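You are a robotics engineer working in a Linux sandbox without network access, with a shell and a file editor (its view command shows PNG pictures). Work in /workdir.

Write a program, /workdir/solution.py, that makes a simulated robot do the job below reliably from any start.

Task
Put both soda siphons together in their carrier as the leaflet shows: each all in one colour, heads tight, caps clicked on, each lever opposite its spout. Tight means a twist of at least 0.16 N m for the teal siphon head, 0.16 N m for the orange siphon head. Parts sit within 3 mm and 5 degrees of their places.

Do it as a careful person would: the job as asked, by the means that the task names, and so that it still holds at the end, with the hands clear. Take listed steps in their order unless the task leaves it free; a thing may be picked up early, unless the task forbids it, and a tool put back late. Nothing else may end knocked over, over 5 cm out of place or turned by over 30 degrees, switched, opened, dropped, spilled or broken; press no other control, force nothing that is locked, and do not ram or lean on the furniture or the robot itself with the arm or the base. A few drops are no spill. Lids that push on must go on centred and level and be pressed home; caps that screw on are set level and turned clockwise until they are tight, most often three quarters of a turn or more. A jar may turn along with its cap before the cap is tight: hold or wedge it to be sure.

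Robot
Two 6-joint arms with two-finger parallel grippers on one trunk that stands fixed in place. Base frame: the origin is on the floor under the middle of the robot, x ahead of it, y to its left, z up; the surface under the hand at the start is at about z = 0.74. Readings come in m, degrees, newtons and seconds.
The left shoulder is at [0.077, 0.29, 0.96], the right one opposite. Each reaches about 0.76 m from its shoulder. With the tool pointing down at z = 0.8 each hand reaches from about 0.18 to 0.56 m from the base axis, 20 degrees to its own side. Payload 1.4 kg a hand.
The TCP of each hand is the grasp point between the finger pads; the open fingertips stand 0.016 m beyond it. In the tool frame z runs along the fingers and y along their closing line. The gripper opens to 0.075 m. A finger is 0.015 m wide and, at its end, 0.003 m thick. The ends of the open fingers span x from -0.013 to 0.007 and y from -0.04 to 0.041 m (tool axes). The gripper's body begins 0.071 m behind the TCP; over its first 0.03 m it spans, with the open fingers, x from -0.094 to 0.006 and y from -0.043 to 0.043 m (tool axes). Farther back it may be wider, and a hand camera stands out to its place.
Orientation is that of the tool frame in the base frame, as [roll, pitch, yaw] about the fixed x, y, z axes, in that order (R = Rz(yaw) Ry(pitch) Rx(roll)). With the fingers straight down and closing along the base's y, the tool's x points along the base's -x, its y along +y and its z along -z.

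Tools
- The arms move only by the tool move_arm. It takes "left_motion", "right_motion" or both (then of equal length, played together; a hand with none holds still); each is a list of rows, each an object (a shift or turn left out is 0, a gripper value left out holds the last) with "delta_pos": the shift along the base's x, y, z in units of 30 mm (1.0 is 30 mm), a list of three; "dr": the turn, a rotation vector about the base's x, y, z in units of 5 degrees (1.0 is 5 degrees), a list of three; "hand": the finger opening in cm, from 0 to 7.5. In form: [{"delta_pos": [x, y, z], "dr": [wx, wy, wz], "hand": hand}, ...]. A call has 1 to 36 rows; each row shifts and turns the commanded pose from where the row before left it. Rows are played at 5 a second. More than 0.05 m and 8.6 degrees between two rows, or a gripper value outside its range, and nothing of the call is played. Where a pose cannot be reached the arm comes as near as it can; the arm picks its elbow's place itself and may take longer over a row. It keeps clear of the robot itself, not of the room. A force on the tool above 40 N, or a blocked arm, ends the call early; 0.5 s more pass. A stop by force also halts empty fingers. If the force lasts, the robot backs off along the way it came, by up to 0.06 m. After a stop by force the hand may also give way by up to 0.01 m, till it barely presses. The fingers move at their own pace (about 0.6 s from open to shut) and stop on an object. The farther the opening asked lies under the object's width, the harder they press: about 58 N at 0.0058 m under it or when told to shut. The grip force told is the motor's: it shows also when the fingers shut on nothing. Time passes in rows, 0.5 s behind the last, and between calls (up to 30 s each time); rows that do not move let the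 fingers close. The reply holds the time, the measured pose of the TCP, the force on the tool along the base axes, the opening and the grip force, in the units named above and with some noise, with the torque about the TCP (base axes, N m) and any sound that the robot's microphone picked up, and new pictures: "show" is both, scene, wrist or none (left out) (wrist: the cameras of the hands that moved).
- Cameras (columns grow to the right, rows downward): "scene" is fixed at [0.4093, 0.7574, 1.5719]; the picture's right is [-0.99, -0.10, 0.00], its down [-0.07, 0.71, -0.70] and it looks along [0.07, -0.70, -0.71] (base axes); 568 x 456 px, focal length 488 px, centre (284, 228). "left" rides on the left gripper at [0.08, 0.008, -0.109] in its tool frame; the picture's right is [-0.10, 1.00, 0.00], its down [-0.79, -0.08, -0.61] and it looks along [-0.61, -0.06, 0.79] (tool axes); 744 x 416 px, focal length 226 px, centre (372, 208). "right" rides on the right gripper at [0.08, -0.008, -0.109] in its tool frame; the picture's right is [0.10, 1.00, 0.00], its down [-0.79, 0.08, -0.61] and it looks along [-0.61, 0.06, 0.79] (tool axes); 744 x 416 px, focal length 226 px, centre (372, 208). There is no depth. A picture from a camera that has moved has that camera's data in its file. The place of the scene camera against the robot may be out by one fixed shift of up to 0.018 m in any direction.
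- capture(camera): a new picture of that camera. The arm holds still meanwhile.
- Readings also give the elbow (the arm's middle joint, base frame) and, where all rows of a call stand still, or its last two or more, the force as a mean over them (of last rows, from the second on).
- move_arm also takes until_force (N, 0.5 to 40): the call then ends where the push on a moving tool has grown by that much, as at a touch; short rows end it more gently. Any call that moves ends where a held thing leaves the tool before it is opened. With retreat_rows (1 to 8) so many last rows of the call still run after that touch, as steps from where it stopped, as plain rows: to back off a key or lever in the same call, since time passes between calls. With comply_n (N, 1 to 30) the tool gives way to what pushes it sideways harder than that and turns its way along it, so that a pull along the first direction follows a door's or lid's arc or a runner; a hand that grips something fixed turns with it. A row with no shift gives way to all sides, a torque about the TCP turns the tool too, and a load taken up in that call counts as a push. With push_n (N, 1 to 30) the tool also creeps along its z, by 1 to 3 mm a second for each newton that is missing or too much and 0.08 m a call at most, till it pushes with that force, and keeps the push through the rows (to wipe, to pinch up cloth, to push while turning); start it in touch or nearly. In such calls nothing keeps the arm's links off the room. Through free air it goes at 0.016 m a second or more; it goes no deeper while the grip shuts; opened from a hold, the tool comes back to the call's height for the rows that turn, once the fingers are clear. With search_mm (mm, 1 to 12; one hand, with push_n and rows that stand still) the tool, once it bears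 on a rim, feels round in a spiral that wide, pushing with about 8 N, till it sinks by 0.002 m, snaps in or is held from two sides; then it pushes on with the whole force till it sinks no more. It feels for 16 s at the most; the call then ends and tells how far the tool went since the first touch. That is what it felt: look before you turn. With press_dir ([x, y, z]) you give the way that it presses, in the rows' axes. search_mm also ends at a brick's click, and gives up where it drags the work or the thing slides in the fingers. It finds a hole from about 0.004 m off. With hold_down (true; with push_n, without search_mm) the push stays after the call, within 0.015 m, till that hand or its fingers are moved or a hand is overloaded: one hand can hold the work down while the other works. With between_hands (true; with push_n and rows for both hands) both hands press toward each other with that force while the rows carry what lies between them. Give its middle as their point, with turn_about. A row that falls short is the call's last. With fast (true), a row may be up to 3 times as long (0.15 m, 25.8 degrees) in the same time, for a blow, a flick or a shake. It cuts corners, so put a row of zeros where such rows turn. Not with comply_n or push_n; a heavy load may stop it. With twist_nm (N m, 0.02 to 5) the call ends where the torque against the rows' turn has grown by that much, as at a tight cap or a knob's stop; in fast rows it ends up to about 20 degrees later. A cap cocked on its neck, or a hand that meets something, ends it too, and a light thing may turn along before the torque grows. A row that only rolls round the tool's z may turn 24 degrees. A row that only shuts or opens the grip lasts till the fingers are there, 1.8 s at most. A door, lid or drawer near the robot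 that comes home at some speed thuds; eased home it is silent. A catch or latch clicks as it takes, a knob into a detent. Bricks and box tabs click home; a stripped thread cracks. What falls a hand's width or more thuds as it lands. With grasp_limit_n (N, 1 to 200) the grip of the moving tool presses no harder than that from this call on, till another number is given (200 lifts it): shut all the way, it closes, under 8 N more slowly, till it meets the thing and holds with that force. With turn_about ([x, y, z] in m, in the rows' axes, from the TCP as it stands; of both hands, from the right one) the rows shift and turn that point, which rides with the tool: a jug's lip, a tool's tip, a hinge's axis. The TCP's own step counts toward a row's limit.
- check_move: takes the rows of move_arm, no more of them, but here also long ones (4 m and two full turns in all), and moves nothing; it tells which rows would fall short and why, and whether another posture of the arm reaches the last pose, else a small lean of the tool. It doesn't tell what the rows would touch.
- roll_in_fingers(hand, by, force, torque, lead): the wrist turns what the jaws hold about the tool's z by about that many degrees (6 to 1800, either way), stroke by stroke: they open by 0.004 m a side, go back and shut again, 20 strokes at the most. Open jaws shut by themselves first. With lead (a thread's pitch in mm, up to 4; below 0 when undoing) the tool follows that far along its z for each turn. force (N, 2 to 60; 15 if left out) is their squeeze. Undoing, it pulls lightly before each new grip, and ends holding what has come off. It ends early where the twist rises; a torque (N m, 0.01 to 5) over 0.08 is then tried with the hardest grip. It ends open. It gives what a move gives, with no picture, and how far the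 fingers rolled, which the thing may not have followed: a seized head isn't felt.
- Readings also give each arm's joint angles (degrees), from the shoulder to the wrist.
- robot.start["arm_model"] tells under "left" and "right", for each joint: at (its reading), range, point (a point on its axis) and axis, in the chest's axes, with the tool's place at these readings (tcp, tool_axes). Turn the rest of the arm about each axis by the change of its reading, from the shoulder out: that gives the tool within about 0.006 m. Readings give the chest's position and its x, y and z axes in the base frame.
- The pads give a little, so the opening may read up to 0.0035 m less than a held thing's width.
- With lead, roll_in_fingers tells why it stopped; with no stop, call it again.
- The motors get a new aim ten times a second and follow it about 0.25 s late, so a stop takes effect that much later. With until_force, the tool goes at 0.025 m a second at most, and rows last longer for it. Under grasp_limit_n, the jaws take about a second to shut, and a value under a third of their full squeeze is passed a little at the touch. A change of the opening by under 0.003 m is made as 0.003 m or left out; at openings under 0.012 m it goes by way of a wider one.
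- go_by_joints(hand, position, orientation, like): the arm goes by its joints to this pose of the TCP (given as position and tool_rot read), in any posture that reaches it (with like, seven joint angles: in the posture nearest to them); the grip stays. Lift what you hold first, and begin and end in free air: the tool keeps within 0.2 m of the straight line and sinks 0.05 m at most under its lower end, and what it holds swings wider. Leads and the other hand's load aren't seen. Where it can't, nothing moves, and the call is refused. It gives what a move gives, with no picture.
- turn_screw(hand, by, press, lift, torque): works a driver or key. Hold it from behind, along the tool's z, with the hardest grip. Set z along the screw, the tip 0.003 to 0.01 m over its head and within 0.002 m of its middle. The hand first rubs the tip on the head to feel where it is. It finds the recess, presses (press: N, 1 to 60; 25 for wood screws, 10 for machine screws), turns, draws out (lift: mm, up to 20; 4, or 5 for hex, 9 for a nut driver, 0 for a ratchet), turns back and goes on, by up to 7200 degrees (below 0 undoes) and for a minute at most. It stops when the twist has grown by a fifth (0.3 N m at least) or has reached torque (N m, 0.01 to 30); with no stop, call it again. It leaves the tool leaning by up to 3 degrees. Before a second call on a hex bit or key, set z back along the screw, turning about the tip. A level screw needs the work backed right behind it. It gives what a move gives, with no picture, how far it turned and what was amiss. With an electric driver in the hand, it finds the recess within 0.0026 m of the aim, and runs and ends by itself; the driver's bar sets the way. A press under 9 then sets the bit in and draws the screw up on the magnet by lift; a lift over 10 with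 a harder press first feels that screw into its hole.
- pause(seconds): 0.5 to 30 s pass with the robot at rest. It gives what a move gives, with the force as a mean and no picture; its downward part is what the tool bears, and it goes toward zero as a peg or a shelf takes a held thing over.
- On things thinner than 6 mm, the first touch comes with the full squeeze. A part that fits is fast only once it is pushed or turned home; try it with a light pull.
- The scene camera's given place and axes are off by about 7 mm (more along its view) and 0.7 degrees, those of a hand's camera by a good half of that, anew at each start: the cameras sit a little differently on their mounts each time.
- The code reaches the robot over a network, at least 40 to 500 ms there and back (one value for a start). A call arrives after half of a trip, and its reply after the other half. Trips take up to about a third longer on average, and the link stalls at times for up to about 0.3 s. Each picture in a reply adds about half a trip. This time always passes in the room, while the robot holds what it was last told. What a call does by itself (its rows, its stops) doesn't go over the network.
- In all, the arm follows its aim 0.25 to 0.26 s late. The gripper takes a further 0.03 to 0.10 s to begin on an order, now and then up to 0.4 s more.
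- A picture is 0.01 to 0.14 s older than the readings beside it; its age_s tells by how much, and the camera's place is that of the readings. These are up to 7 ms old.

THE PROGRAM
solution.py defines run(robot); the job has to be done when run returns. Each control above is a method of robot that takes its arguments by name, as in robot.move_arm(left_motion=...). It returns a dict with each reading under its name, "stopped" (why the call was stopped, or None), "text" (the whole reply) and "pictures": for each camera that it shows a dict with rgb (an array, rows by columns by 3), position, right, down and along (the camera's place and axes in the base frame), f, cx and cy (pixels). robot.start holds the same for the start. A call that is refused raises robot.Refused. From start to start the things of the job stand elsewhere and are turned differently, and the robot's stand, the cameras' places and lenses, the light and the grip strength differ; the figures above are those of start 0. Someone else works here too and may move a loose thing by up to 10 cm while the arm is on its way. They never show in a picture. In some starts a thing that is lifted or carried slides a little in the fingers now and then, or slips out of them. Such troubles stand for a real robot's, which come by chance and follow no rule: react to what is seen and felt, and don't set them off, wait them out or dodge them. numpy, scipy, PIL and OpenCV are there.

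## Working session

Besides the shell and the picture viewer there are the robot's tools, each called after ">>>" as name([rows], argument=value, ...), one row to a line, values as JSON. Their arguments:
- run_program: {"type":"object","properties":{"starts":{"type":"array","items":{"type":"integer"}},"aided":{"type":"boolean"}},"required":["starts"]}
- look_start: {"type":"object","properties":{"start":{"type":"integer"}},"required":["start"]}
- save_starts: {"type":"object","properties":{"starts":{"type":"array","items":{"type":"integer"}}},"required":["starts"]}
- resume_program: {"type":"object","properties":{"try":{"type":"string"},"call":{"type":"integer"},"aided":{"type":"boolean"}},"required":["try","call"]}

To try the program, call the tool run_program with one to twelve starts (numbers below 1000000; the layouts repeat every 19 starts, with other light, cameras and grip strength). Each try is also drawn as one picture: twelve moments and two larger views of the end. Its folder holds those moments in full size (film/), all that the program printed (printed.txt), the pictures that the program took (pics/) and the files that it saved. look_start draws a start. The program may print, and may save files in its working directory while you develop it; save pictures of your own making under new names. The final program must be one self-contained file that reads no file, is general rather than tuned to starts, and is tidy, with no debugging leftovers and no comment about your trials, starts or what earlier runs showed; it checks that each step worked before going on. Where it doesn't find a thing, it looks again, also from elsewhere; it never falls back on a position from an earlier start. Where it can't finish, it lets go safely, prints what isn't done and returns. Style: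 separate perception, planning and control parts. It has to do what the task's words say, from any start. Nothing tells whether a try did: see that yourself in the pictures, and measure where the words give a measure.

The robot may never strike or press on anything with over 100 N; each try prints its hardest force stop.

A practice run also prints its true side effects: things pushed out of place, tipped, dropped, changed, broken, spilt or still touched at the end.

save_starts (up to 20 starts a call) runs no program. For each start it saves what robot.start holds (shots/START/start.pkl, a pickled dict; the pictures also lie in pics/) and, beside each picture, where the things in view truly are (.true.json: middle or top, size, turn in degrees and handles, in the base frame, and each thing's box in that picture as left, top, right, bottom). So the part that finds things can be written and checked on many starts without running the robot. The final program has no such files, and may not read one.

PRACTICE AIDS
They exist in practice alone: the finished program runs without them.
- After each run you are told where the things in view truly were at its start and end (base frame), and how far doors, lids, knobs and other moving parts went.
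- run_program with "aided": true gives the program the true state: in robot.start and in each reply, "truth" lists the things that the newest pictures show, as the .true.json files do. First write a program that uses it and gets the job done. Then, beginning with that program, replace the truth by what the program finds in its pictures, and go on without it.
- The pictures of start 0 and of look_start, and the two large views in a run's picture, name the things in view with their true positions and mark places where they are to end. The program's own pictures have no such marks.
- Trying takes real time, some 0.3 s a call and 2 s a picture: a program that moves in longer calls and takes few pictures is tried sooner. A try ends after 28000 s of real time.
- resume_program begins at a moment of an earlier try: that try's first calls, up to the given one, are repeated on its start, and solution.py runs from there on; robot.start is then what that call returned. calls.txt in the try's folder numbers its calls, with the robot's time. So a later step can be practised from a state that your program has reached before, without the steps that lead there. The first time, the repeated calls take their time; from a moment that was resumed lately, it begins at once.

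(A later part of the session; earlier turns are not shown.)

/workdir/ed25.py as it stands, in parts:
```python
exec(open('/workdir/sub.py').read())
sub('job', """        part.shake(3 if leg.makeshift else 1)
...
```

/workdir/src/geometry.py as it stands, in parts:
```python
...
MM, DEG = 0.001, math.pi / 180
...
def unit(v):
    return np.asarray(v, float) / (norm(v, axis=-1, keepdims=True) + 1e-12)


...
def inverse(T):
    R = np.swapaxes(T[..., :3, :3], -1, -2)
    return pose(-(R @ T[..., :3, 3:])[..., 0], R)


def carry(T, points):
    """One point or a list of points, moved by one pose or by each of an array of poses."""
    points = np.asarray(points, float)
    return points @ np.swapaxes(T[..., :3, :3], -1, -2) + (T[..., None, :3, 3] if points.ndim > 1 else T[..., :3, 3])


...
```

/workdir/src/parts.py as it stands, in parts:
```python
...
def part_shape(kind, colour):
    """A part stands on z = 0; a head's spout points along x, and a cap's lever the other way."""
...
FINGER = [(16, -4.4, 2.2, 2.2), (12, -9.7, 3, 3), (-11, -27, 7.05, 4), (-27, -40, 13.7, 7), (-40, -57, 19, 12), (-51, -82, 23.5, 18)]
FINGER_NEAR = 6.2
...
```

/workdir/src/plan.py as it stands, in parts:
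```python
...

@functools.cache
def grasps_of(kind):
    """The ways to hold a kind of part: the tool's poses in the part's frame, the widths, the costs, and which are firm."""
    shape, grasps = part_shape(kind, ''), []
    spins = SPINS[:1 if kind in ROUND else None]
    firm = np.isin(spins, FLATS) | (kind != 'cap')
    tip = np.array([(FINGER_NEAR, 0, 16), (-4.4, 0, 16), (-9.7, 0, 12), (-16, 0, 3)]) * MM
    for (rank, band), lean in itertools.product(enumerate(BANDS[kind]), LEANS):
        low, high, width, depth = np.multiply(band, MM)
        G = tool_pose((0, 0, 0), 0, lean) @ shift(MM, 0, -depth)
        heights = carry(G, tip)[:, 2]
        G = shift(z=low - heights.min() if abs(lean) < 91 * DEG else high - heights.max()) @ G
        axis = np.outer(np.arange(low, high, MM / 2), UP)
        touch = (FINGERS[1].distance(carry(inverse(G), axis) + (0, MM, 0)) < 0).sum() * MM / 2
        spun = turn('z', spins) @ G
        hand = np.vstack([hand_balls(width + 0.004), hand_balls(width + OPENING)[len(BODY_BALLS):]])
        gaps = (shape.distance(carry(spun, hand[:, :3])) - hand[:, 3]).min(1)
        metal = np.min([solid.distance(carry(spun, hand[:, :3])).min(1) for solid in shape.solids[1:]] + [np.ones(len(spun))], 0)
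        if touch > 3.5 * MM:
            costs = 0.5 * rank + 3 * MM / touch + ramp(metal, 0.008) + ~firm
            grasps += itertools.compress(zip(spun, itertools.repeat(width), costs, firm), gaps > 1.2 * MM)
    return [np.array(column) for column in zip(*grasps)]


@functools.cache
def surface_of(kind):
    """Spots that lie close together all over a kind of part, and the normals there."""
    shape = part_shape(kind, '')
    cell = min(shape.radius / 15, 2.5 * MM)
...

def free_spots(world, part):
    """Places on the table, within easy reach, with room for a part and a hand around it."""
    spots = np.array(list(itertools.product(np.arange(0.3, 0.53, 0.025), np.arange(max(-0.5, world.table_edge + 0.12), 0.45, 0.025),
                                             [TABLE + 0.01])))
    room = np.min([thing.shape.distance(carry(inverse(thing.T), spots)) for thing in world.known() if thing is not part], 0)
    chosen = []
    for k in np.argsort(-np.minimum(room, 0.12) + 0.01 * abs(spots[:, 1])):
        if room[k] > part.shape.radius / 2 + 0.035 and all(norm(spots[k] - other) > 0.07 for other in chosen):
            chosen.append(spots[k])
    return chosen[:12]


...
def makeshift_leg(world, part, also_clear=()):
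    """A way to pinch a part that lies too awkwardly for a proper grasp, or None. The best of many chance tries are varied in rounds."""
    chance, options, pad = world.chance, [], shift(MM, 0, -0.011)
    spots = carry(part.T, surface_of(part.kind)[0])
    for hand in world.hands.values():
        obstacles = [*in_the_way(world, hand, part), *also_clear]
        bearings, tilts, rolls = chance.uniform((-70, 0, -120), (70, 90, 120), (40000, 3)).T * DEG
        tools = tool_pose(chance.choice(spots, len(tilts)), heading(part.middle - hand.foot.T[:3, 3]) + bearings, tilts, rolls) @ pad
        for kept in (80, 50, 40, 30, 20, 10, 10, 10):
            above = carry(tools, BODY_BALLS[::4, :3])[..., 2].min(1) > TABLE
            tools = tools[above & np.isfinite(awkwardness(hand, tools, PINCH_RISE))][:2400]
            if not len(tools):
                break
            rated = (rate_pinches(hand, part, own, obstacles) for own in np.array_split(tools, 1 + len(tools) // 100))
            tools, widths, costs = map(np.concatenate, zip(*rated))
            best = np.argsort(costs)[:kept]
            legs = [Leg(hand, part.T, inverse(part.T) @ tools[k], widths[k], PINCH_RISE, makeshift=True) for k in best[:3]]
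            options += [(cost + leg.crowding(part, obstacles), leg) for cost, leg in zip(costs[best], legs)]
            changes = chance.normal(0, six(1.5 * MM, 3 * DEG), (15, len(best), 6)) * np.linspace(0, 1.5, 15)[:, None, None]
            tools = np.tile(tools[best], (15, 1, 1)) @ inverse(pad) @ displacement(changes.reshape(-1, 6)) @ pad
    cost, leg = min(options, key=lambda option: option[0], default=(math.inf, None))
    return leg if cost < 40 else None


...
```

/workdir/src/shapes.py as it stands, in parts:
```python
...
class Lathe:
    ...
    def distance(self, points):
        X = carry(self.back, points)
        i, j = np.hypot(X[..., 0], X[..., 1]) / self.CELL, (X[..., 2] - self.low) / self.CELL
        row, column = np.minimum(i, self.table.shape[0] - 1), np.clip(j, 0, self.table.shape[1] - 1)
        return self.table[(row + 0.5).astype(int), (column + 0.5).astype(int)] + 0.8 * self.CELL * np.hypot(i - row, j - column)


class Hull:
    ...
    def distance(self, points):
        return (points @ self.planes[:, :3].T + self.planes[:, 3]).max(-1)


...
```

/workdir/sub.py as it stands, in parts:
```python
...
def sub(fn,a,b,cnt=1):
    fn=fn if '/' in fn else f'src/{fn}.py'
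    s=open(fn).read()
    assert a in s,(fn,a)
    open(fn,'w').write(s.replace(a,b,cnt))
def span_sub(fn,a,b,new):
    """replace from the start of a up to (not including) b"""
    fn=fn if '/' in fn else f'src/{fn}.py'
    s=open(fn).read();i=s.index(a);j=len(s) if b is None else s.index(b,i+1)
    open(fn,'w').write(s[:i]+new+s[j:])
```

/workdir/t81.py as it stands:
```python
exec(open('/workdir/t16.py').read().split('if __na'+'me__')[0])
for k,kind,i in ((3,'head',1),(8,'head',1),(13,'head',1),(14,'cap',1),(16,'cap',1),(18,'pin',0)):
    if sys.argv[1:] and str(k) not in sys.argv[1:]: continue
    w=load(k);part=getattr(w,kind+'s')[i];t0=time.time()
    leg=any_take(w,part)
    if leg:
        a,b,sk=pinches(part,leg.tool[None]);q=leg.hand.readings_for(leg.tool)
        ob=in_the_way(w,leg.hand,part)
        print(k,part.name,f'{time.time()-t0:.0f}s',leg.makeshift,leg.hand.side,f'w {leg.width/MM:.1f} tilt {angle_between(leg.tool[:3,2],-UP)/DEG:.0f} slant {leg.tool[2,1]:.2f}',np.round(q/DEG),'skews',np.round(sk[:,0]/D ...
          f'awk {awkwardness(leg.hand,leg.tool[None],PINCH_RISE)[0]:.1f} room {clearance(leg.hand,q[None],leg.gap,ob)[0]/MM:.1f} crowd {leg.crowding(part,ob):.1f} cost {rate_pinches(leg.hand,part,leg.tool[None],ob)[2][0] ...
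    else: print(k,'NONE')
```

```bash
cd /workdir && cat src/shapes.py | sed -n 1,139p; python3 t80.py $(ls runs | grep -E "^03[123]") 2>&1 | cut -c1-200
```

```text
# ======================================================================================
# Models: shapes
# ======================================================================================
# A solid has edges (both ends, and the normals of the two faces that meet there), points
# on its skin, convex pieces that make up its silhouette, and a signed distance.

class Lathe:
    """A solid of revolution; the profile runs anticlockwise through (radius, height) in mm."""
    CELL = 0.4 * MM

    def __init__(self, colour, profile, place=np.eye(4), sides=48):
        self.colour, self.back = colour, inverse(place)
        starts = np.array(profile, float) * MM
        ends = np.roll(starts, -1, 0)
        normals = unit((ends - starts)[:, ::-1] * [1, -1])
        step = 2 * math.pi / sides
        round_ = np.arange(sides) * step

        def spin(v, angles):
            return np.column_stack([v[0] * np.cos(angles), v[0] * np.sin(angles), np.full(len(angles), v[1])])

        edges, skin, self.pieces = [], [], []
        for a, b, normal, before in zip(starts, ends, normals, np.roll(normals, 1, 0)):
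            if max(a[0], b[0]) == 0:
                continue
            cuts = np.linspace(a, b, 2 + int(norm(b - a) / 0.012))
            edges += [[spin(s, round_), spin(e, round_), spin(normal, round_ - step / 2), spin(normal, round_ + step / 2)]
                      for s, e in zip(cuts, cuts[1:])]
            if a[0] > 0:
                edges.append([spin(a, round_), spin(a, round_ + step), spin(before, round_ + step / 2), spin(normal, round_ + step / 2)])
            skin += [spin(s, np.linspace(0, 2 * math.pi, max(2, int(s[0] * 1300)))[1:])
                     for s in np.linspace(a, b, 2 + int(norm(b - a) / 0.006))[:-1]]
            if b[1] > a[1]:
                self.pieces.append(carry(place, np.vstack([spin(a, round_[::2]), spin(b, round_[::2])])))
        edges = np.concatenate(edges, 1)
        self.edges = np.concatenate([carry(place, edges[:2]), edges[2:] @ place[:3, :3].T])
        self.skin = carry(place, np.vstack(skin))
        self.low = starts[:, 1].min() - 0.03
        self.table = self.tabulate(starts, ends)

    def tabulate(self, starts, ends):
        r, z = np.meshgrid(np.arange(1e-7, starts[:, 0].max() + 0.03, self.CELL),
                           np.arange(self.low + 1e-7, starts[:, 1].max() + 0.03, self.CELL), indexing='ij')
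        grid = np.stack([r, z], -1)
        gap, inside = np.full(r.shape, 9.0), np.zeros(r.shape, bool)
        for a, b in zip(starts, ends):
            if max(a[0], b[0]) > 0:
                t = np.clip((grid - a) @ (b - a) / ((b - a) @ (b - a)), 0, 1)
                gap = np.minimum(gap, norm(grid - a - t[..., None] * (b - a), axis=-1))
                if a[1] != b[1]:
                    inside ^= ((a[1] > z) != (b[1] > z)) & (r < a[0] + (z - a[1]) * (b[0] - a[0]) / (b[1] - a[1]))
        return np.where(inside, -gap, gap)

    def distance(self, points):
        X = carry(self.back, points)
        i, j = np.hypot(X[..., 0], X[..., 1]) / self.CELL, (X[..., 2] - self.low) / self.CELL
        row, column = np.minimum(i, self.table.shape[0] - 1), np.clip(j, 0, self.table.shape[1] - 1)
        return self.table[(row + 0.5).astype(int), (column + 0.5).astype(int)] + 0.8 * self.CELL * np.hypot(i - row, j - column)


class Hull:
    """A convex solid, given by its corners in mm."""

    def __init__(self, colour, corners, place=np.eye(4)):
        corners = carry(place, np.array(corners, float) * MM)
        hull = ConvexHull(corners)
        self.colour, self.pieces = colour, [corners]
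        self.planes = np.unique(hull.equations.round(6), axis=0)
        edges, skin = [], []
        for i, (face, neighbours) in enumerate(zip(hull.simplices, hull.neighbors)):
            n = 1 + min(int(norm(corners[face] - corners[np.roll(face, 1)], axis=1).max() / 0.005), 110)
            skin += [corners[face].T @ [u, v, n - u - v] / n for u in range(n + 1) for v in range(n + 1 - u)]
            for k, j in enumerate(neighbours):
                n1, n2 = hull.equations[[i, j], :3]
                if j > i and n1 @ n2 < 0.99999:
                    a, b = corners[np.delete(face, k)]
                    cuts = np.linspace(a, b, 2 + int(norm(b - a) / 0.012))
                    edges += [[s, e, n1, n2] for s, e in zip(cuts, cuts[1:])]
        self.edges = np.array(edges).transpose(1, 0, 2)
        self.skin = np.vstack([corners, thin_out(np.array(skin), 0.004)])

    def distance(self, points):
        return (points @ self.planes[:, :3].T + self.planes[:, 3]).max(-1)


def thin_out(points, cell):
    return points[np.unique((points / cell).round(), axis=0, return_index=True)[1]]


def box(colour, xs, ys, zs, place=np.eye(4)):
    return Hull(colour, list(itertools.product(xs, ys, zs)), place)


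def rod(colour, a, b, radius):
    length = norm(np.subtract(b, a))
    return Lathe(colour, [(0, 0), (radius, 0), (radius, length), (0, length)], along(np.multiply(a, MM), np.multiply(b, MM)), 16)


class Shape:
    """Solids, less hollows that are open at the top."""

    def __init__(self, solids, hollows=()):
        self.solids, self.hollows = solids, hollows
        edges = []
        for solid in solids:
            middles = solid.edges[:2].mean(0)
            buried = [other.distance(middles) < 0.2 * MM for other in solids if other is not solid]
            edges.append(solid.edges[:, ~np.any(buried, 0)] if buried else solid.edges)
        for hollow in hollows:
            rim = hollow.edges[:, (hollow.edges[2, :, 2] > 0.99) ^ (hollow.edges[3, :, 2] > 0.99)]
            rim[2:, :, :2] *= -1
            edges.append(rim)
        self.edges = np.concatenate(edges, 1)
        self.colours = np.array([solid.colour for solid, own in zip([*solids, *hollows], edges) for _ in own[0]])
        skin = np.vstack([solid.skin for solid in solids])
        self.skin = skin[self.distance(skin) > -MM]
        self.middle = (self.skin.min(0) + self.skin.max(0)) / 2
        self.radius = norm(self.skin - self.middle, axis=1).max() + MM

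    def distance(self, points):
        gap = np.min([solid.distance(points) for solid in self.solids], 0)
        for hollow in self.hollows:
            gap = np.maximum(gap, -hollow.distance(np.minimum(points, [9, 9, hollow.skin[:, 2].max() - 0.01])))
        return gap

    def hides(self, points, eye, margin=0.0):
        """Which of the points the shape hides from the eye, all in its own frame."""
        length, rays = norm(eye - points, axis=1), unit(eye - points)
        nearest = ((self.middle - points) * rays).sum(1)
        chord = np.sqrt(np.maximum((self.radius + margin) ** 2 - norm(self.middle - points, axis=1) ** 2 + nearest ** 2, 0))
        t, end = np.maximum(nearest - chord, 0), np.minimum(nearest + chord, length)
        hidden = np.zeros(len(points), bool)
        todo = np.nonzero(t < end)[0]
        while len(todo):
            gap = self.distance(points[todo] + rays[todo] * t[todo, None]) - np.minimum(margin, 0.2 * t[todo])
            hidden[todo[gap < 0]] = True
            t[todo] += np.maximum(gap, 2 * MM)
            todo = todo[(gap >= 0) & (t[todo] < end[todo])]
        return hidden
031_start41 46 orange head right lean 145 gap 40.2 then ['39.8'] [26. 16. 26. 31. 39.] ends [20.65  1.93  5.04] [-16.98  11.58   3.58] slant -0.50
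031_start46 35 orange head left lean 53 gap 0.0 then ['0.0'] [56. 19. 71. 39. 43.] ends [-16.95  11.61   7.29] [19.37  6.89  0.03] slant 0.40
031_start46 63 orange head right lean 143 gap 44.8 then ['42.6'] [20. 24. 20. 18. 45.] ends [20.08  4.25  0.32] [-20.27  -3.07  14.75] slant -0.05
031_start51 37 orange head right lean 52 gap 0.0 then [] [49. 61. 69. 13. 14.] ends [-14.21   8.54  46.33] [15.78  3.9  46.51] slant 0.50
031_start51 74 orange head right lean 67 gap 23.6 then [] [87. 61. 75. 17. 24.] ends [-8.56 12.57 47.7 ] [11.6  -4.92 53.16] slant 0.67
031_start52 57 orange cap right lean 59 gap 34.0 then ['33.5'] [25. 27. 27. 26. 69.] ends [-10.01 -13.35  12.01] [10.17  8.65 25.75] slant -0.42
031_start54 39 orange cap right lean 37 gap 33.5 then ['33.2'] [10. 14. 12. 17. 26.] ends [-10.52  12.77  21.18] [ 11.71 -11.85  16.71] slant 0.08
031_start56 37 teal head right lean 38 gap 24.8 then [] [12. 69. 13. 14. 18.] ends [-12.53  -0.02  53.21] [12.59 -0.28 52.67] slant 0.26
031_start56 77 brass pin right lean 46 gap 16.8 then ['16.3'] [24. 15. 29. 69. 71.] ends [ 1.3   7.26 31.81] [-3.12 -7.18 25.26] slant 0.40
032_start22 40 orange head right lean 145 gap 40.3 then ['40.0'] [17. 11. 15. 19. 23.] ends [20.66  0.48  4.16] [-18.72   8.85   2.1 ] slant -0.46
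032_start32 35 orange head right lean 52 gap 24.0 then [] [13. 11. 12. 17. 20.] ends [-12.04   3.3   53.35] [12.16 -2.94 53.33] slant 0.50
032_start32 57 orange head right lean 68 gap 24.8 then [] [13. 59. 12. 18. 26.] ends [-12.55  -0.55  53.45] [12.61  0.12 52.68] slant 0.01
032_start46 68 orange head left lean 50 gap 41.0 then ['40.6'] [16. 14. 17. 24. 18.] ends [-19.86   5.51   7.67] [20.65  1.94  0.79] slant 0.37
032_start60 64 orange head right lean 144 gap 40.3 then ['40.0'] [14.  8. 10. 21. 23.] ends [20.56 -0.47  4.29] [-19.24   7.34   3.15] slant -0.46
032_start71 48 orange cap right lean 58 gap 34.6 then ['33.4'] [26. 32. 29. 28. 28.] ends [ -9.52 -13.68   7.12] [13.7   9.52 22.32] slant -0.42
032_start71 76 orange cap right lean 59 gap 35.2 then ['34.4'] [27. 28. 25. 25. 25.] ends [-11.63 -12.11   9.42] [10.29  9.61 24.92] slant -0.43
032_start71 107 orange cap right lean 55 gap 33.3 then ['32.8'] [25. 15. 21. 23. 26.] ends [-12.21 -11.59  16.88] [16.6   1.65 20.79] slant -0.05
033_start109 36 teal bottle right lean 52 gap 30.0 then [] [4. 5. 5. 4. 4.] ends [-13.46   8.26 129.92] [ 13.13  -8.21 131.61] slant -0.01
033_start109 76 orange bottle left lean 83 gap 29.4 then [] [5. 5. 5. 5. 5.] ends [  3.75  15.29 128.84] [ -3.9  -15.19 128.82] slant -0.00
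033_start109 121 red seal right lean 45 gap 25.1 then [] [ 7.  2.  5. 10. 18.] ends [-11.76   6.37  12.47] [11.7  -6.79 12.36] slant -0.00
033_start109 155 red seal right lean 45 gap 25.4 then [] [ 9.  4.  7. 13. 22.] ends [-6.9  11.64 13.06] [  6.34 -11.78  12.76] slant 0.01
033_start109 187 white tube right lean 60 gap 16.5 then [] [13.  7.  9. 14. 16.] ends [ -8.42   2.33 137.77] [  8.42  -2.51 138.17] slant 0.00
033_start109 223 white tube right lean 52 gap 16.5 then [] [11.  7. 10. 14. 19.] ends [ -8.41   2.34 138.67] [  8.43  -2.48 137.93] slant 0.01
033_start109 264 teal head right lean 38 gap 33.0 then [] [ 9. 15.  9. 10. 13.] ends [-13.88  -8.56  43.18] [13.93  8.88 43.09] slant -0.27
033_start109 309 teal head right lean 45 gap 31.7 then [] [14. 18. 19. 19. 33.] ends [  8.32 -14.11  43.64] [-7.29 14.68 43.76] slant -0.00
033_start109 498 orange head right lean 52 gap 32.7 then [] [ 9. 16.  9. 14. 24.] ends [14.12  8.59 43.4 ] [-13.84  -8.67  43.28] slant 0.27
033_start109 750 brass pin right lean 45 gap 14.5 then [] [4. 1. 2. 5. 7.] ends [-3.71  6.79 27.52] [ 3.79 -6.85 27.41] slant 0.00
033_start109 796 brass pin right lean 38 gap 14.9 then [] [4. 3. 3. 6. 6.] ends [ 1.82  7.45 27.07] [-2.5  -7.3  26.66] slant 0.01
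033_start109 843 teal cap right lean 45 gap 33.0 then [] [5. 4. 5. 5. 5.] ends [ 12.2  -11.31  14.13] [-11.89  11.58  12.54] slant 0.01
033_start109 929 orange cap right lean 66 gap 0.3 then ['0.3'] [46. 46. 50. 48. 54.] ends [ -9.81 -13.51  11.67] [ 1.12 -2.86 27.08] slant -0.72
033_start109 993 orange cap right lean 66 gap 0.0 then ['0.0'] [46. 46. 46. 49. 54.] ends [ -9.05 -13.96  14.  ] [ 1.07 -5.19 27.08] slant -0.72
033_start66 36 teal bottle left lean 52 gap 29.2 then [] [5. 5. 4. 5. 4.] ends [  3.83  15.24 130.42] [ -3.66 -15.25 129.52] slant 0.00
033_start66 73 orange bottle left lean 52 gap 30.3 then [] [5. 5. 5. 4. 4.] ends [  0.21  15.63 130.07] [ -0.01 -15.62 131.9 ] slant -0.01
033_start66 114 red seal left lean 38 gap 24.5 then [] [10.  5.  7. 13. 20.] ends [-4.17 12.75 12.34] [  3.44 -12.91  12.6 ] slant -0.00
033_start66 151 red seal left lean 45 gap 25.8 then [] [10.  5.  8. 15. 25.] ends [ 3.22 12.97 12.76] [ -3.38 -12.98  12.65] slant -0.00
033_start66 194 white tube left lean 52 gap 16.7 then [] [11.  5.  8. 12. 13.] ends [  6.29  -6.21 139.1 ] [ -6.15   6.29 137.45] slant 0.01
033_start66 214 white tube right lean 83 gap 11.6 then [] [ 8. 13.  9.  6.  8.] ends [  0.49   3.96 104.34] [ -0.03  -3.92 103.68] slant -0.01
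033_start66 226 white tube right lean 83 gap 13.3 then [] [12. 11. 11.  8.  5.] ends [  0.48   3.97 105.12] [ -0.    -3.92 103.71] slant -0.01
033_start66 239 white tube right lean 83 gap 13.9 then [] [9. 8. 7. 7. 6.] ends [  0.53   3.97 102.58] [  0.02  -3.93 103.47] slant -0.02
033_start66 250 white tube right lean 83 gap 13.3 then [] [ 9. 11.  9.  6.  6.] ends [  0.48   3.96 103.17] [  0.02  -3.93 102.35] slant -0.01
033_start66 261 white tube right lean 83 gap 11.2 then [] [ 6.  6.  6.  5. 17.] ends [  0.47   3.96 104.01] [ -0.02  -3.93 104.05] slant -0.00
033_start66 272 white tube right lean 83 gap 16.3 then [] [10. 15. 10.  7.  8.] ends [  0.48   3.96 105.79] [  0.02  -3.93 104.7 ] slant -0.00
033_start66 284 white tube right lean 83 gap 12.6 then [] [11. 11. 10. 10.  7.] ends [  0.49   3.95 103.91] [  0.1   -3.94 102.68] slant -0.00
033_start68 34 teal bottle right lean 52 gap 29.9 then [] [4. 4. 4. 4. 4.] ends [-13.51   8.16 130.25] [ 13.19  -8.1  131.13] slant -0.00
033_start68 72 orange bottle left lean 52 gap 30.2 then [] [3. 3. 3. 3. 3.] ends [  0.22  15.63 130.37] [  0.09 -15.64 129.97] slant 0.00
033_start68 121 red seal right lean 30 gap 22.0 then [] [ 8.  4.  6. 10. 17.] ends [-11.76   6.35  12.64] [11.69 -6.78 12.59] slant 0.00
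033_start68 152 red seal right lean 15 gap 24.4 then [] [ 8.  5.  7. 10. 15.] ends [-11.71   6.43  12.61] [11.74 -6.66 12.72] slant -0.00
033_start68 183 white tube right lean 45 gap 16.5 then [] [12.  8. 12. 14. 15.] ends [  6.12   6.28 138.19] [ -6.51  -5.94 138.54] slant -0.01
033_start68 298 white tube left lean 83 gap 0.0 then [] [10. 10. 10. 11. 16.] ends [  6.42   5.96 138.18] [ -6.35  -6.09 138.35] slant -0.01
033_start68 312 white tube left lean 83 gap 0.0 then [] [ 9.  5.  7. 11. 12.] ends [  6.27   6.11 137.87] [ -6.45  -5.98 137.61] slant -0.00
033_start68 324 white tube left lean 83 gap 16.8 then [] [ 9.  5.  9. 11. 12.] ends [  6.25   6.13 137.85] [ -6.43  -6.   137.62] slant -0.00
033_start68 389 teal bottle right lean 52 gap 29.3 then [] [5. 5. 5. 4. 4.] ends [ -8.21  13.13 131.96] [  8.26 -13.46 129.89] slant 0.01
033_start68 458 red seal left lean 30 gap 23.8 then [] [ 8.  4.  6. 11. 16.] ends [ 3.17 12.96 11.97] [ -3.55 -12.91  12.28] slant -0.01
033_start68 493 white tube left lean 83 gap 16.5 then [] [ 9.  5.  9. 11. 12.] ends [  6.21   6.17 137.84] [ -6.4   -6.03 137.64] slant 0.00
033_start68 527 white tube right lean 38 gap 16.8 then [] [ 9.  5.  7. 10. 12.] ends [  7.87   4.26 138.19] [ -7.88  -4.27 137.64] slant -0.00
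033_start68 675 white tube left lean 90 gap 0.0 then [] [ 8.  4.  5. 10. 10.] ends [  7.93   4.18 137.46] [ -7.86  -4.3  137.45] slant -0.00
033_start68 697 white tube left lean 90 gap 0.0 then [] [ 8.  4.  5.  8. 10.] ends [  7.95   4.16 137.38] [ -7.87  -4.28 137.53] slant -0.01
033_start68 708 white tube left lean 90 gap 0.0 then [] [ 8.  4.  4.  8. 10.] ends [  7.95   4.16 137.55] [ -7.82  -4.37 136.57] slant -0.01
033_start68 730 white tube left lean 90 gap 0.0 then [] [ 8.  4.  8. 10. 10.] ends [  7.94   4.17 137.47] [ -7.86  -4.29 137.43] slant -0.00
033_start72 34 teal bottle left lean 52 gap 29.9 then [] [3. 3. 3. 2. 2.] ends [  0.12  15.63 130.62] [  0.02 -15.64 130.58] slant 0.00
033_start72 83 orange bottle right lean 52 gap 29.2 then [] [4. 4. 4. 3. 3.] ends [-13.48   8.2  131.26] [ 13.12  -8.25 131.56] slant 0.00
033_start72 131 red seal left lean 52 gap 24.5 then [] [ 8.  3.  4. 11. 19.] ends [ 6.71 11.44 12.34] [ -7.15 -11.28  12.29] slant 0.00
033_start72 197 red seal right lean 38 gap 23.8 then [] [ 9.  4.  7. 14. 24.] ends [-9.66  9.21 12.8 ] [ 9.19 -9.68 12.86] slant -0.00
033_start72 238 white tube right lean 60 gap 17.0 then [] [13.  5. 12. 16. 23.] ends [  8.72  -0.09 137.99] [ -8.73  -0.08 138.44] slant -0.01
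033_start72 280 white tube right lean 52 gap 17.0 then [] [14.  5.  9. 17. 20.] ends [  8.72   0.06 138.61] [ -8.73  -0.29 137.89] slant 0.00
033_start72 321 teal head right lean 75 gap 32.6 then [] [16. 12. 13. 16. 26.] ends [-16.23  -3.34  44.19] [15.8   4.69 44.64] slant 0.00
033_start72 343 teal head right lean 60 gap 32.6 then [] [ 9. 19. 11. 12. 17.] ends [14.12  8.58 43.5 ] [-13.76  -8.78  43.04] slant 0.24
033_start72 546 orange head right lean 120 gap 40.1 then [] [52. 40. 39.  7.  7.] ends [48.62  3.53 16.18] [-19.73  -5.35  19.96] slant 0.01
033_start72 567 orange head right lean 52 gap 32.3 then [] [12. 19.  9. 15. 29.] ends [14.13  8.55 44.44] [-14.01  -8.4   43.44] slant 0.25
033_start72 768 brass pin right lean 52 gap 14.6 then [] [4. 3. 2. 5. 6.] ends [-3.69  6.8  27.34] [ 3.91 -6.8  26.47] slant 0.01
033_start72 814 brass pin right lean 45 gap 14.6 then [] [4. 4. 4. 5. 7.] ends [-2.17  7.4  27.17] [ 2.34 -7.41 27.14] slant 0.00
033_start72 858 teal cap right lean 15 gap 33.0 then [] [5. 6. 6. 5. 5.] ends [ 4.6  16.07 13.18] [ -4.71 -16.07  14.81] slant -0.01
033_start72 885 teal cap right lean 45 gap 32.6 then [] [5. 7. 5. 5. 6.] ends [  4.33 -16.16  15.95] [-4.38 16.17 14.72] slant 0.01
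033_start72 925 orange cap right lean 52 gap 33.0 then [] [5. 5. 6. 5. 5.] ends [-11.9  -11.69  13.52] [11.86 11.95 13.85] slant -0.00
```

```bash
cd /workdir && cp -r src old/src_033 && cat sub.py && time python3 t81.py 2>&1 | cut -c1-260
```

```text
import os
os.chdir('/workdir')
def sub(fn,a,b,cnt=1):
    fn=fn if '/' in fn else f'src/{fn}.py'
    s=open(fn).read()
    assert a in s,(fn,a)
    open(fn,'w').write(s.replace(a,b,cnt))
def span_sub(fn,a,b,new):
    """replace from the start of a up to (not including) b"""
    fn=fn if '/' in fn else f'src/{fn}.py'
    s=open(fn).read();i=s.index(a);j=len(s) if b is None else s.index(b,i+1)
    open(fn,'w').write(s[:i]+new+s[j:])
3 orange head 5s True right w 40.2 tilt 59 slant -0.48 [ 5. 80. 39.  4. 22. 48.] skews [20. 12. 13. 19. 23.] ends [21.  2.  2.] [-19.   7.   2.] awk 0.7 room 10.3 crowd 0.6 cost 5.5
8 orange head 11s True right w 40.4 tilt 40 slant -0.46 [23. 68. 51. 24. 18. 70.] skews [16. 11. 12. 18. 19.] ends [21.  1.  3.] [-19.   7.   5.] awk 0.1 room 9.8 crowd 0.6 cost 4.3
13 orange head 0s False right w 25.2 tilt 42 slant 0.34 [  8.  76.  39.  23.   3. -27.] skews [15. 12. 12. 18. 23.] ends [-12.  -0.  54.] [13.  0. 54.] awk 0.8 room 4.9 crowd 0.0 cost 4.9
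14 orange cap 4s True right w 35.4 tilt 59 slant -0.41 [-18.  84.  33.   4.  11.  36.] skews [28. 24. 25. 24. 26.] ends [-10. -14.  10.] [12. 11. 23.] awk 2.4 room 2.4 crowd 0.4 cost 9.8
16 orange cap 8s True right w 33.4 tilt 35 slant 0.06 [ 15.  67.  51.  32. -21. -40.] skews [ 9. 10. 10.  9. 13.] ends [-11.  12.  21.] [ 12. -12.  17.] awk 0.1 room 11.1 crowd 0.3 cost 2.1
18 brass pin 4s True right w 17.7 tilt 45 slant 0.41 [ 14.  76.  39.  20.  -8. -44.] skews [12. 10. 10. 15. 25.] ends [ 1.  7. 31.] [ 0. -8. 22.] awk 0.9 room 3.9 crowd 0.5 cost 4.4
real	0m41.165s
user	1m8.376s
sys	0m1.171s
```

```bash
cd /workdir && cat > ed26.py <<'E'
exec(open('/workdir/sub.py').read())
span_sub('plan','@functools.cache\ndef surface_of','def free_spots','''@functools.cache
def surface_of(kind):
    """Spots that lie close together all over a kind of part."""
    shape = part_shape(kind, '')
    cell = min(shape.radius / 22, 2 * MM)
    grid = np.stack(np.meshgrid(*map(np.arange, shape.skin.min(0) - cell, shape.skin.max(0) + cell, [cell] * 3)), -1).reshape(-1, 3)
    spots = grid[abs(shape.distance(grid) - cell / 2) < cell / 2]
    normals = unit(np.column_stack([shape.distance(spots + step) - shape.distance(spots - step) for step in np.eye(3) * MM]))
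    return spots - normals * shape.distance(spots)[:, None]


def pinches(part, tools):
    """Where fingers meet a part if they shut from these poses: both spots, and how far from square the forces are there.

    That is told from how much sooner fingers that are a little bigger meet it than smaller ones.
    """
    spots = surface_of(part.kind)
    x, y, z = np.moveaxis(carry(inverse(tools) @ part.T, spots) / MM, -1, 0).astype(np.float32)
    off_pad = np.max([x - FINGER_NEAR, np.interp(z, *np.array(FINGER)[::-1, :2].T) - x, z - FINGER[0][0]], 0).astype(np.float32)
    reaches = np.array([y, -y]) - 4 * np.maximum(off_pad - np.float32([1.5, 0, -1.5, -3]).reshape(-1, 1, 1, 1), 0)
    meetings = reaches.max(3)
    weights = np.exp(np.maximum(reaches[1] - meetings[1, ..., None], -9) / 0.3)
    a, b = carry(part.T, weights @ spots / weights.sum(2, keepdims=True))
    offline = np.arccos((unit(a - b) * tools[:, :3, 1]).sum(1).clip(-1, 1))
    return a, b, np.hypot(np.arctan((meetings[:2] - meetings[2:]).max(1) / 3), offline)


''')
sub('plan','carry(part.T, surface_of(part.kind)[0])','carry(part.T, surface_of(part.kind))')
E
python3 ed26.py && time python3 t81.py 2>&1 | cut -c1-260; python3 t80.py 031_start41 031_start46 031_start51 031_start52 031_start54 031_start56 032_start22 032_start32 032_start46 032_start60 032_start71 2>&1 | cut -c1-200
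```

```text
3 orange head 5s True right w 40.7 tilt 58 slant -0.49 [ 5. 81. 38.  5. 22. 50.] skews [12. 18.] ends [21. -1.  1.] [-19.   7.   1.] awk 0.8 room 6.5 crowd 1.1 cost 5.7
8 orange head 10s True right w 40.4 tilt 37 slant -0.46 [23. 70. 48. 28. 16. 72.] skews [ 5. 11.] ends [20.  2.  1.] [-20.   7.   3.] awk 0.2 room 8.2 crowd 0.6 cost 3.5
13 orange head 0s False right w 25.2 tilt 42 slant 0.34 [  8.  76.  39.  23.   3. -27.] skews [0. 0.] ends [-13.   0.  54.] [12.  1. 53.] awk 0.8 room 4.9 crowd 0.0 cost 3.5
14 orange cap 4s True right w 28.6 tilt 56 slant -0.02 [-18.  83.  33.   7.   2.   2.] skews [26. 22.] ends [-10. -13.  20.] [16. -3. 21.] awk 3.0 room 1.7 crowd 0.3 cost 9.8
16 orange cap 7s True right w 33.6 tilt 37 slant 0.03 [ 15.  65.  56.  27. -20. -32.] skews [3. 3.] ends [-12.  12.  20.] [ 14. -10.  19.] awk 0.1 room 14.4 crowd 0.5 cost 1.8
18 brass pin 4s True right w 17.8 tilt 35 slant 0.57 [  11.   76.   40.   29.    1. -100.] skews [5. 9.] ends [ 7.  2. 32.] [-7. -2. 22.] awk 0.8 room 4.1 crowd 0.7 cost 4.0
031_start41 46 orange head right lean 145 gap 40.2 then ['39.8'] [77. 77.] ends [47.81  2.59 15.91] [-17.49  11.03   4.75] slant -0.50
031_start46 35 orange head left lean 53 gap 0.0 then ['0.0'] [32. 41.] ends [-17.81  10.37   7.01] [19.39  6.79  0.09] slant 0.40
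031_start46 63 orange head right lean 143 gap 44.8 then ['42.6'] [11. 11.] ends [19.92  4.18  0.36] [-20.42  -3.06  14.26] slant -0.05
031_start51 37 orange head right lean 52 gap 0.0 then [] [53. 46.] ends [-14.1    8.4   46.27] [16.55  0.82 46.29] slant 0.50
031_start51 74 orange head right lean 67 gap 23.6 then [] [47. 22.] ends [-8.7  12.84 47.47] [15.89  0.63 47.12] slant 0.67
031_start52 57 orange cap right lean 59 gap 34.0 then ['33.5'] [33. 45.] ends [-10.35 -13.22  11.4 ] [10.58  9.1  24.87] slant -0.42
031_start54 39 orange cap right lean 37 gap 33.5 then ['33.2'] [9. 9.] ends [-10.6   12.82  20.9 ] [ 11.78 -11.91  15.78] slant 0.08
031_start56 37 teal head right lean 38 gap 24.8 then [] [49.  0.] ends [-12.53   0.37  53.12] [12.44  0.31 53.06] slant 0.26
031_start56 77 brass pin right lean 46 gap 16.8 then ['16.3'] [29. 62.] ends [ 0.99  7.41 31.52] [-3.48 -6.84 24.73] slant 0.40
032_start22 40 orange head right lean 145 gap 40.3 then ['40.0'] [77. 77.] ends [50.24  2.64 16.56] [-19.11   7.96   2.49] slant -0.46
032_start32 35 orange head right lean 52 gap 24.0 then [] [1. 1.] ends [-12.05   3.37  53.1 ] [11.96 -2.98 53.71] slant 0.50
032_start32 57 orange head right lean 68 gap 24.8 then [] [32.  1.] ends [-12.54  -0.08  53.46] [12.46  0.76 52.94] slant 0.01
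032_start46 68 orange head left lean 50 gap 41.0 then ['40.6'] [16. 23.] ends [-19.34   7.21   9.05] [20.49  1.72  0.74] slant 0.37
032_start60 64 orange head right lean 144 gap 40.3 then ['40.0'] [77. 77.] ends [45.64  1.42 15.3 ] [-19.29   7.36   3.58] slant -0.46
032_start71 48 orange cap right lean 58 gap 34.6 then ['33.4'] [34. 37.] ends [ -9.79 -13.65   6.62] [13.72  9.08 22.39] slant -0.42
032_start71 76 orange cap right lean 59 gap 35.2 then ['34.4'] [38. 34.] ends [-11.66 -11.93   8.25] [10.96 10.62 23.47] slant -0.43
032_start71 107 orange cap right lean 55 gap 33.3 then ['32.8'] [12. 19.] ends [-13.23 -10.35  17.86] [16.86  0.45 19.98] slant -0.05
real	0m39.095s
user	1m4.319s
sys	0m1.268s
```

```bash
cd /workdir && cat > ed26b.py <<'E'
exec(open('/workdir/sub.py').read())
sub('plan',"4 * np.maximum(off_pad - np.float32([1.5, 0, -1.5, -3]).reshape(-1, 1, 1, 1), 0)","3 * np.maximum(off_pad - np.float32([1, -0.5, -2, -3.5]).reshape(-1, 1, 1, 1), 0) ** 2")
E
python3 ed26b.py && time python3 t81.py 2>&1 | cut -c1-260; python3 t80.py 031_start41 031_start46 031_start51 031_start52 031_start54 031_start56 032_start22 032_start32 032_start46 032_start60 032_start71 2>&1 | cut -c1-200
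```

```text
3 orange head 5s True right w 40.9 tilt 58 slant -0.47 [ 6. 81. 37.  6. 19. 47.] skews [ 7. 11.] ends [21. -1.  2.] [-20.   6.   1.] awk 0.9 room 7.1 crowd 1.3 cost 5.7
8 orange head 10s True right w 30.2 tilt 51 slant -0.36 [24. 73. 48. 13. 26. 51.] skews [15. 18.] ends [13.  3. 52.] [-16.   4.  45.] awk 0.2 room 9.2 crowd 0.6 cost 3.5
13 orange head 0s False right w 25.2 tilt 42 slant 0.34 [  8.  76.  39.  23.   3. -27.] skews [0. 0.] ends [-13.   0.  54.] [12.  1. 53.] awk 0.8 room 4.9 crowd 0.0 cost 3.5
14 orange cap 4s True right w 30.4 tilt 57 slant -0.33 [-17.  82.  35.   4.   2.  24.] skews [29. 34.] ends [ -8. -15.  13.] [16.  1. 22.] awk 1.1 room 3.0 crowd 0.3 cost 11.7
16 orange cap 7s True right w 33.6 tilt 37 slant 0.03 [ 15.  65.  55.  28. -20. -33.] skews [2. 3.] ends [-12.  12.  20.] [ 13. -10.  19.] awk 0.1 room 14.2 crowd 0.4 cost 1.8
18 brass pin 4s True right w 17.9 tilt 46 slant 0.46 [ 12.  74.  44.  16.   0. -40.] skews [ 6. 14.] ends [ 1.  7. 31.] [-0. -8. 22.] awk 0.3 room 3.5 crowd 0.7 cost 3.6
031_start41 46 orange head right lean 145 gap 40.2 then ['39.8'] [83. 77.] ends [45.77  2.96 15.28] [-17.35  11.23   4.07] slant -0.50
031_start46 35 orange head left lean 53 gap 0.0 then ['0.0'] [37. 41.] ends [-17.68  10.6    6.57] [19.38  7.35  0.12] slant 0.40
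031_start46 63 orange head right lean 143 gap 44.8 then ['42.6'] [11. 11.] ends [19.88  4.48  0.36] [-20.44  -2.9   13.73] slant -0.05
031_start51 37 orange head right lean 52 gap 0.0 then [] [53. 46.] ends [-14.05   8.6   46.3 ] [16.51  1.16 46.32] slant 0.50
031_start51 74 orange head right lean 67 gap 23.6 then [] [47. 18.] ends [-8.96 11.79 48.51] [13.53 -2.41 50.32] slant 0.67
031_start52 57 orange cap right lean 59 gap 34.0 then ['33.5'] [24. 50.] ends [-10.35 -13.22  11.51] [10.6   9.05 24.89] slant -0.42
031_start54 39 orange cap right lean 37 gap 33.5 then ['33.2'] [10.  9.] ends [-10.59  12.83  20.92] [ 11.96 -11.73  16.4 ] slant 0.08
031_start56 37 teal head right lean 38 gap 24.8 then [] [42.  0.] ends [-12.54   0.42  53.18] [12.44  0.33 53.08] slant 0.26
031_start56 77 brass pin right lean 46 gap 16.8 then ['16.3'] [30. 65.] ends [ 0.85  7.41 31.59] [-3.47 -6.85 24.92] slant 0.40
032_start22 40 orange head right lean 145 gap 40.3 then ['40.0'] [77. 31.] ends [20.54  0.56  4.01] [-18.9    8.4    1.98] slant -0.46
032_start32 35 orange head right lean 52 gap 24.0 then [] [1. 1.] ends [-12.04   3.41  53.11] [11.96 -2.98 53.77] slant 0.50
032_start32 57 orange head right lean 68 gap 24.8 then [] [20.  1.] ends [-12.54  -0.09  53.64] [12.46  0.84 53.12] slant 0.01
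032_start46 68 orange head left lean 50 gap 41.0 then ['40.6'] [16. 26.] ends [-19.38   7.1    8.89] [20.49  1.77  0.74] slant 0.37
032_start60 64 orange head right lean 144 gap 40.3 then ['40.0'] [81. 21.] ends [20.98  0.34  4.72] [-19.16   7.75   3.1 ] slant -0.46
032_start71 48 orange cap right lean 58 gap 34.6 then ['33.4'] [38. 31.] ends [ -9.62 -13.76   7.38] [13.8   9.04 22.37] slant -0.42
032_start71 76 orange cap right lean 59 gap 35.2 then ['34.4'] [34. 39.] ends [-11.65 -11.94   8.3 ] [10.93 10.39 23.66] slant -0.43
032_start71 107 orange cap right lean 55 gap 33.3 then ['32.8'] [15. 20.] ends [-13.23 -10.35  17.95] [16.86  0.41 20.22] slant -0.05
real	0m38.695s
user	1m3.918s
sys	0m1.188s
```

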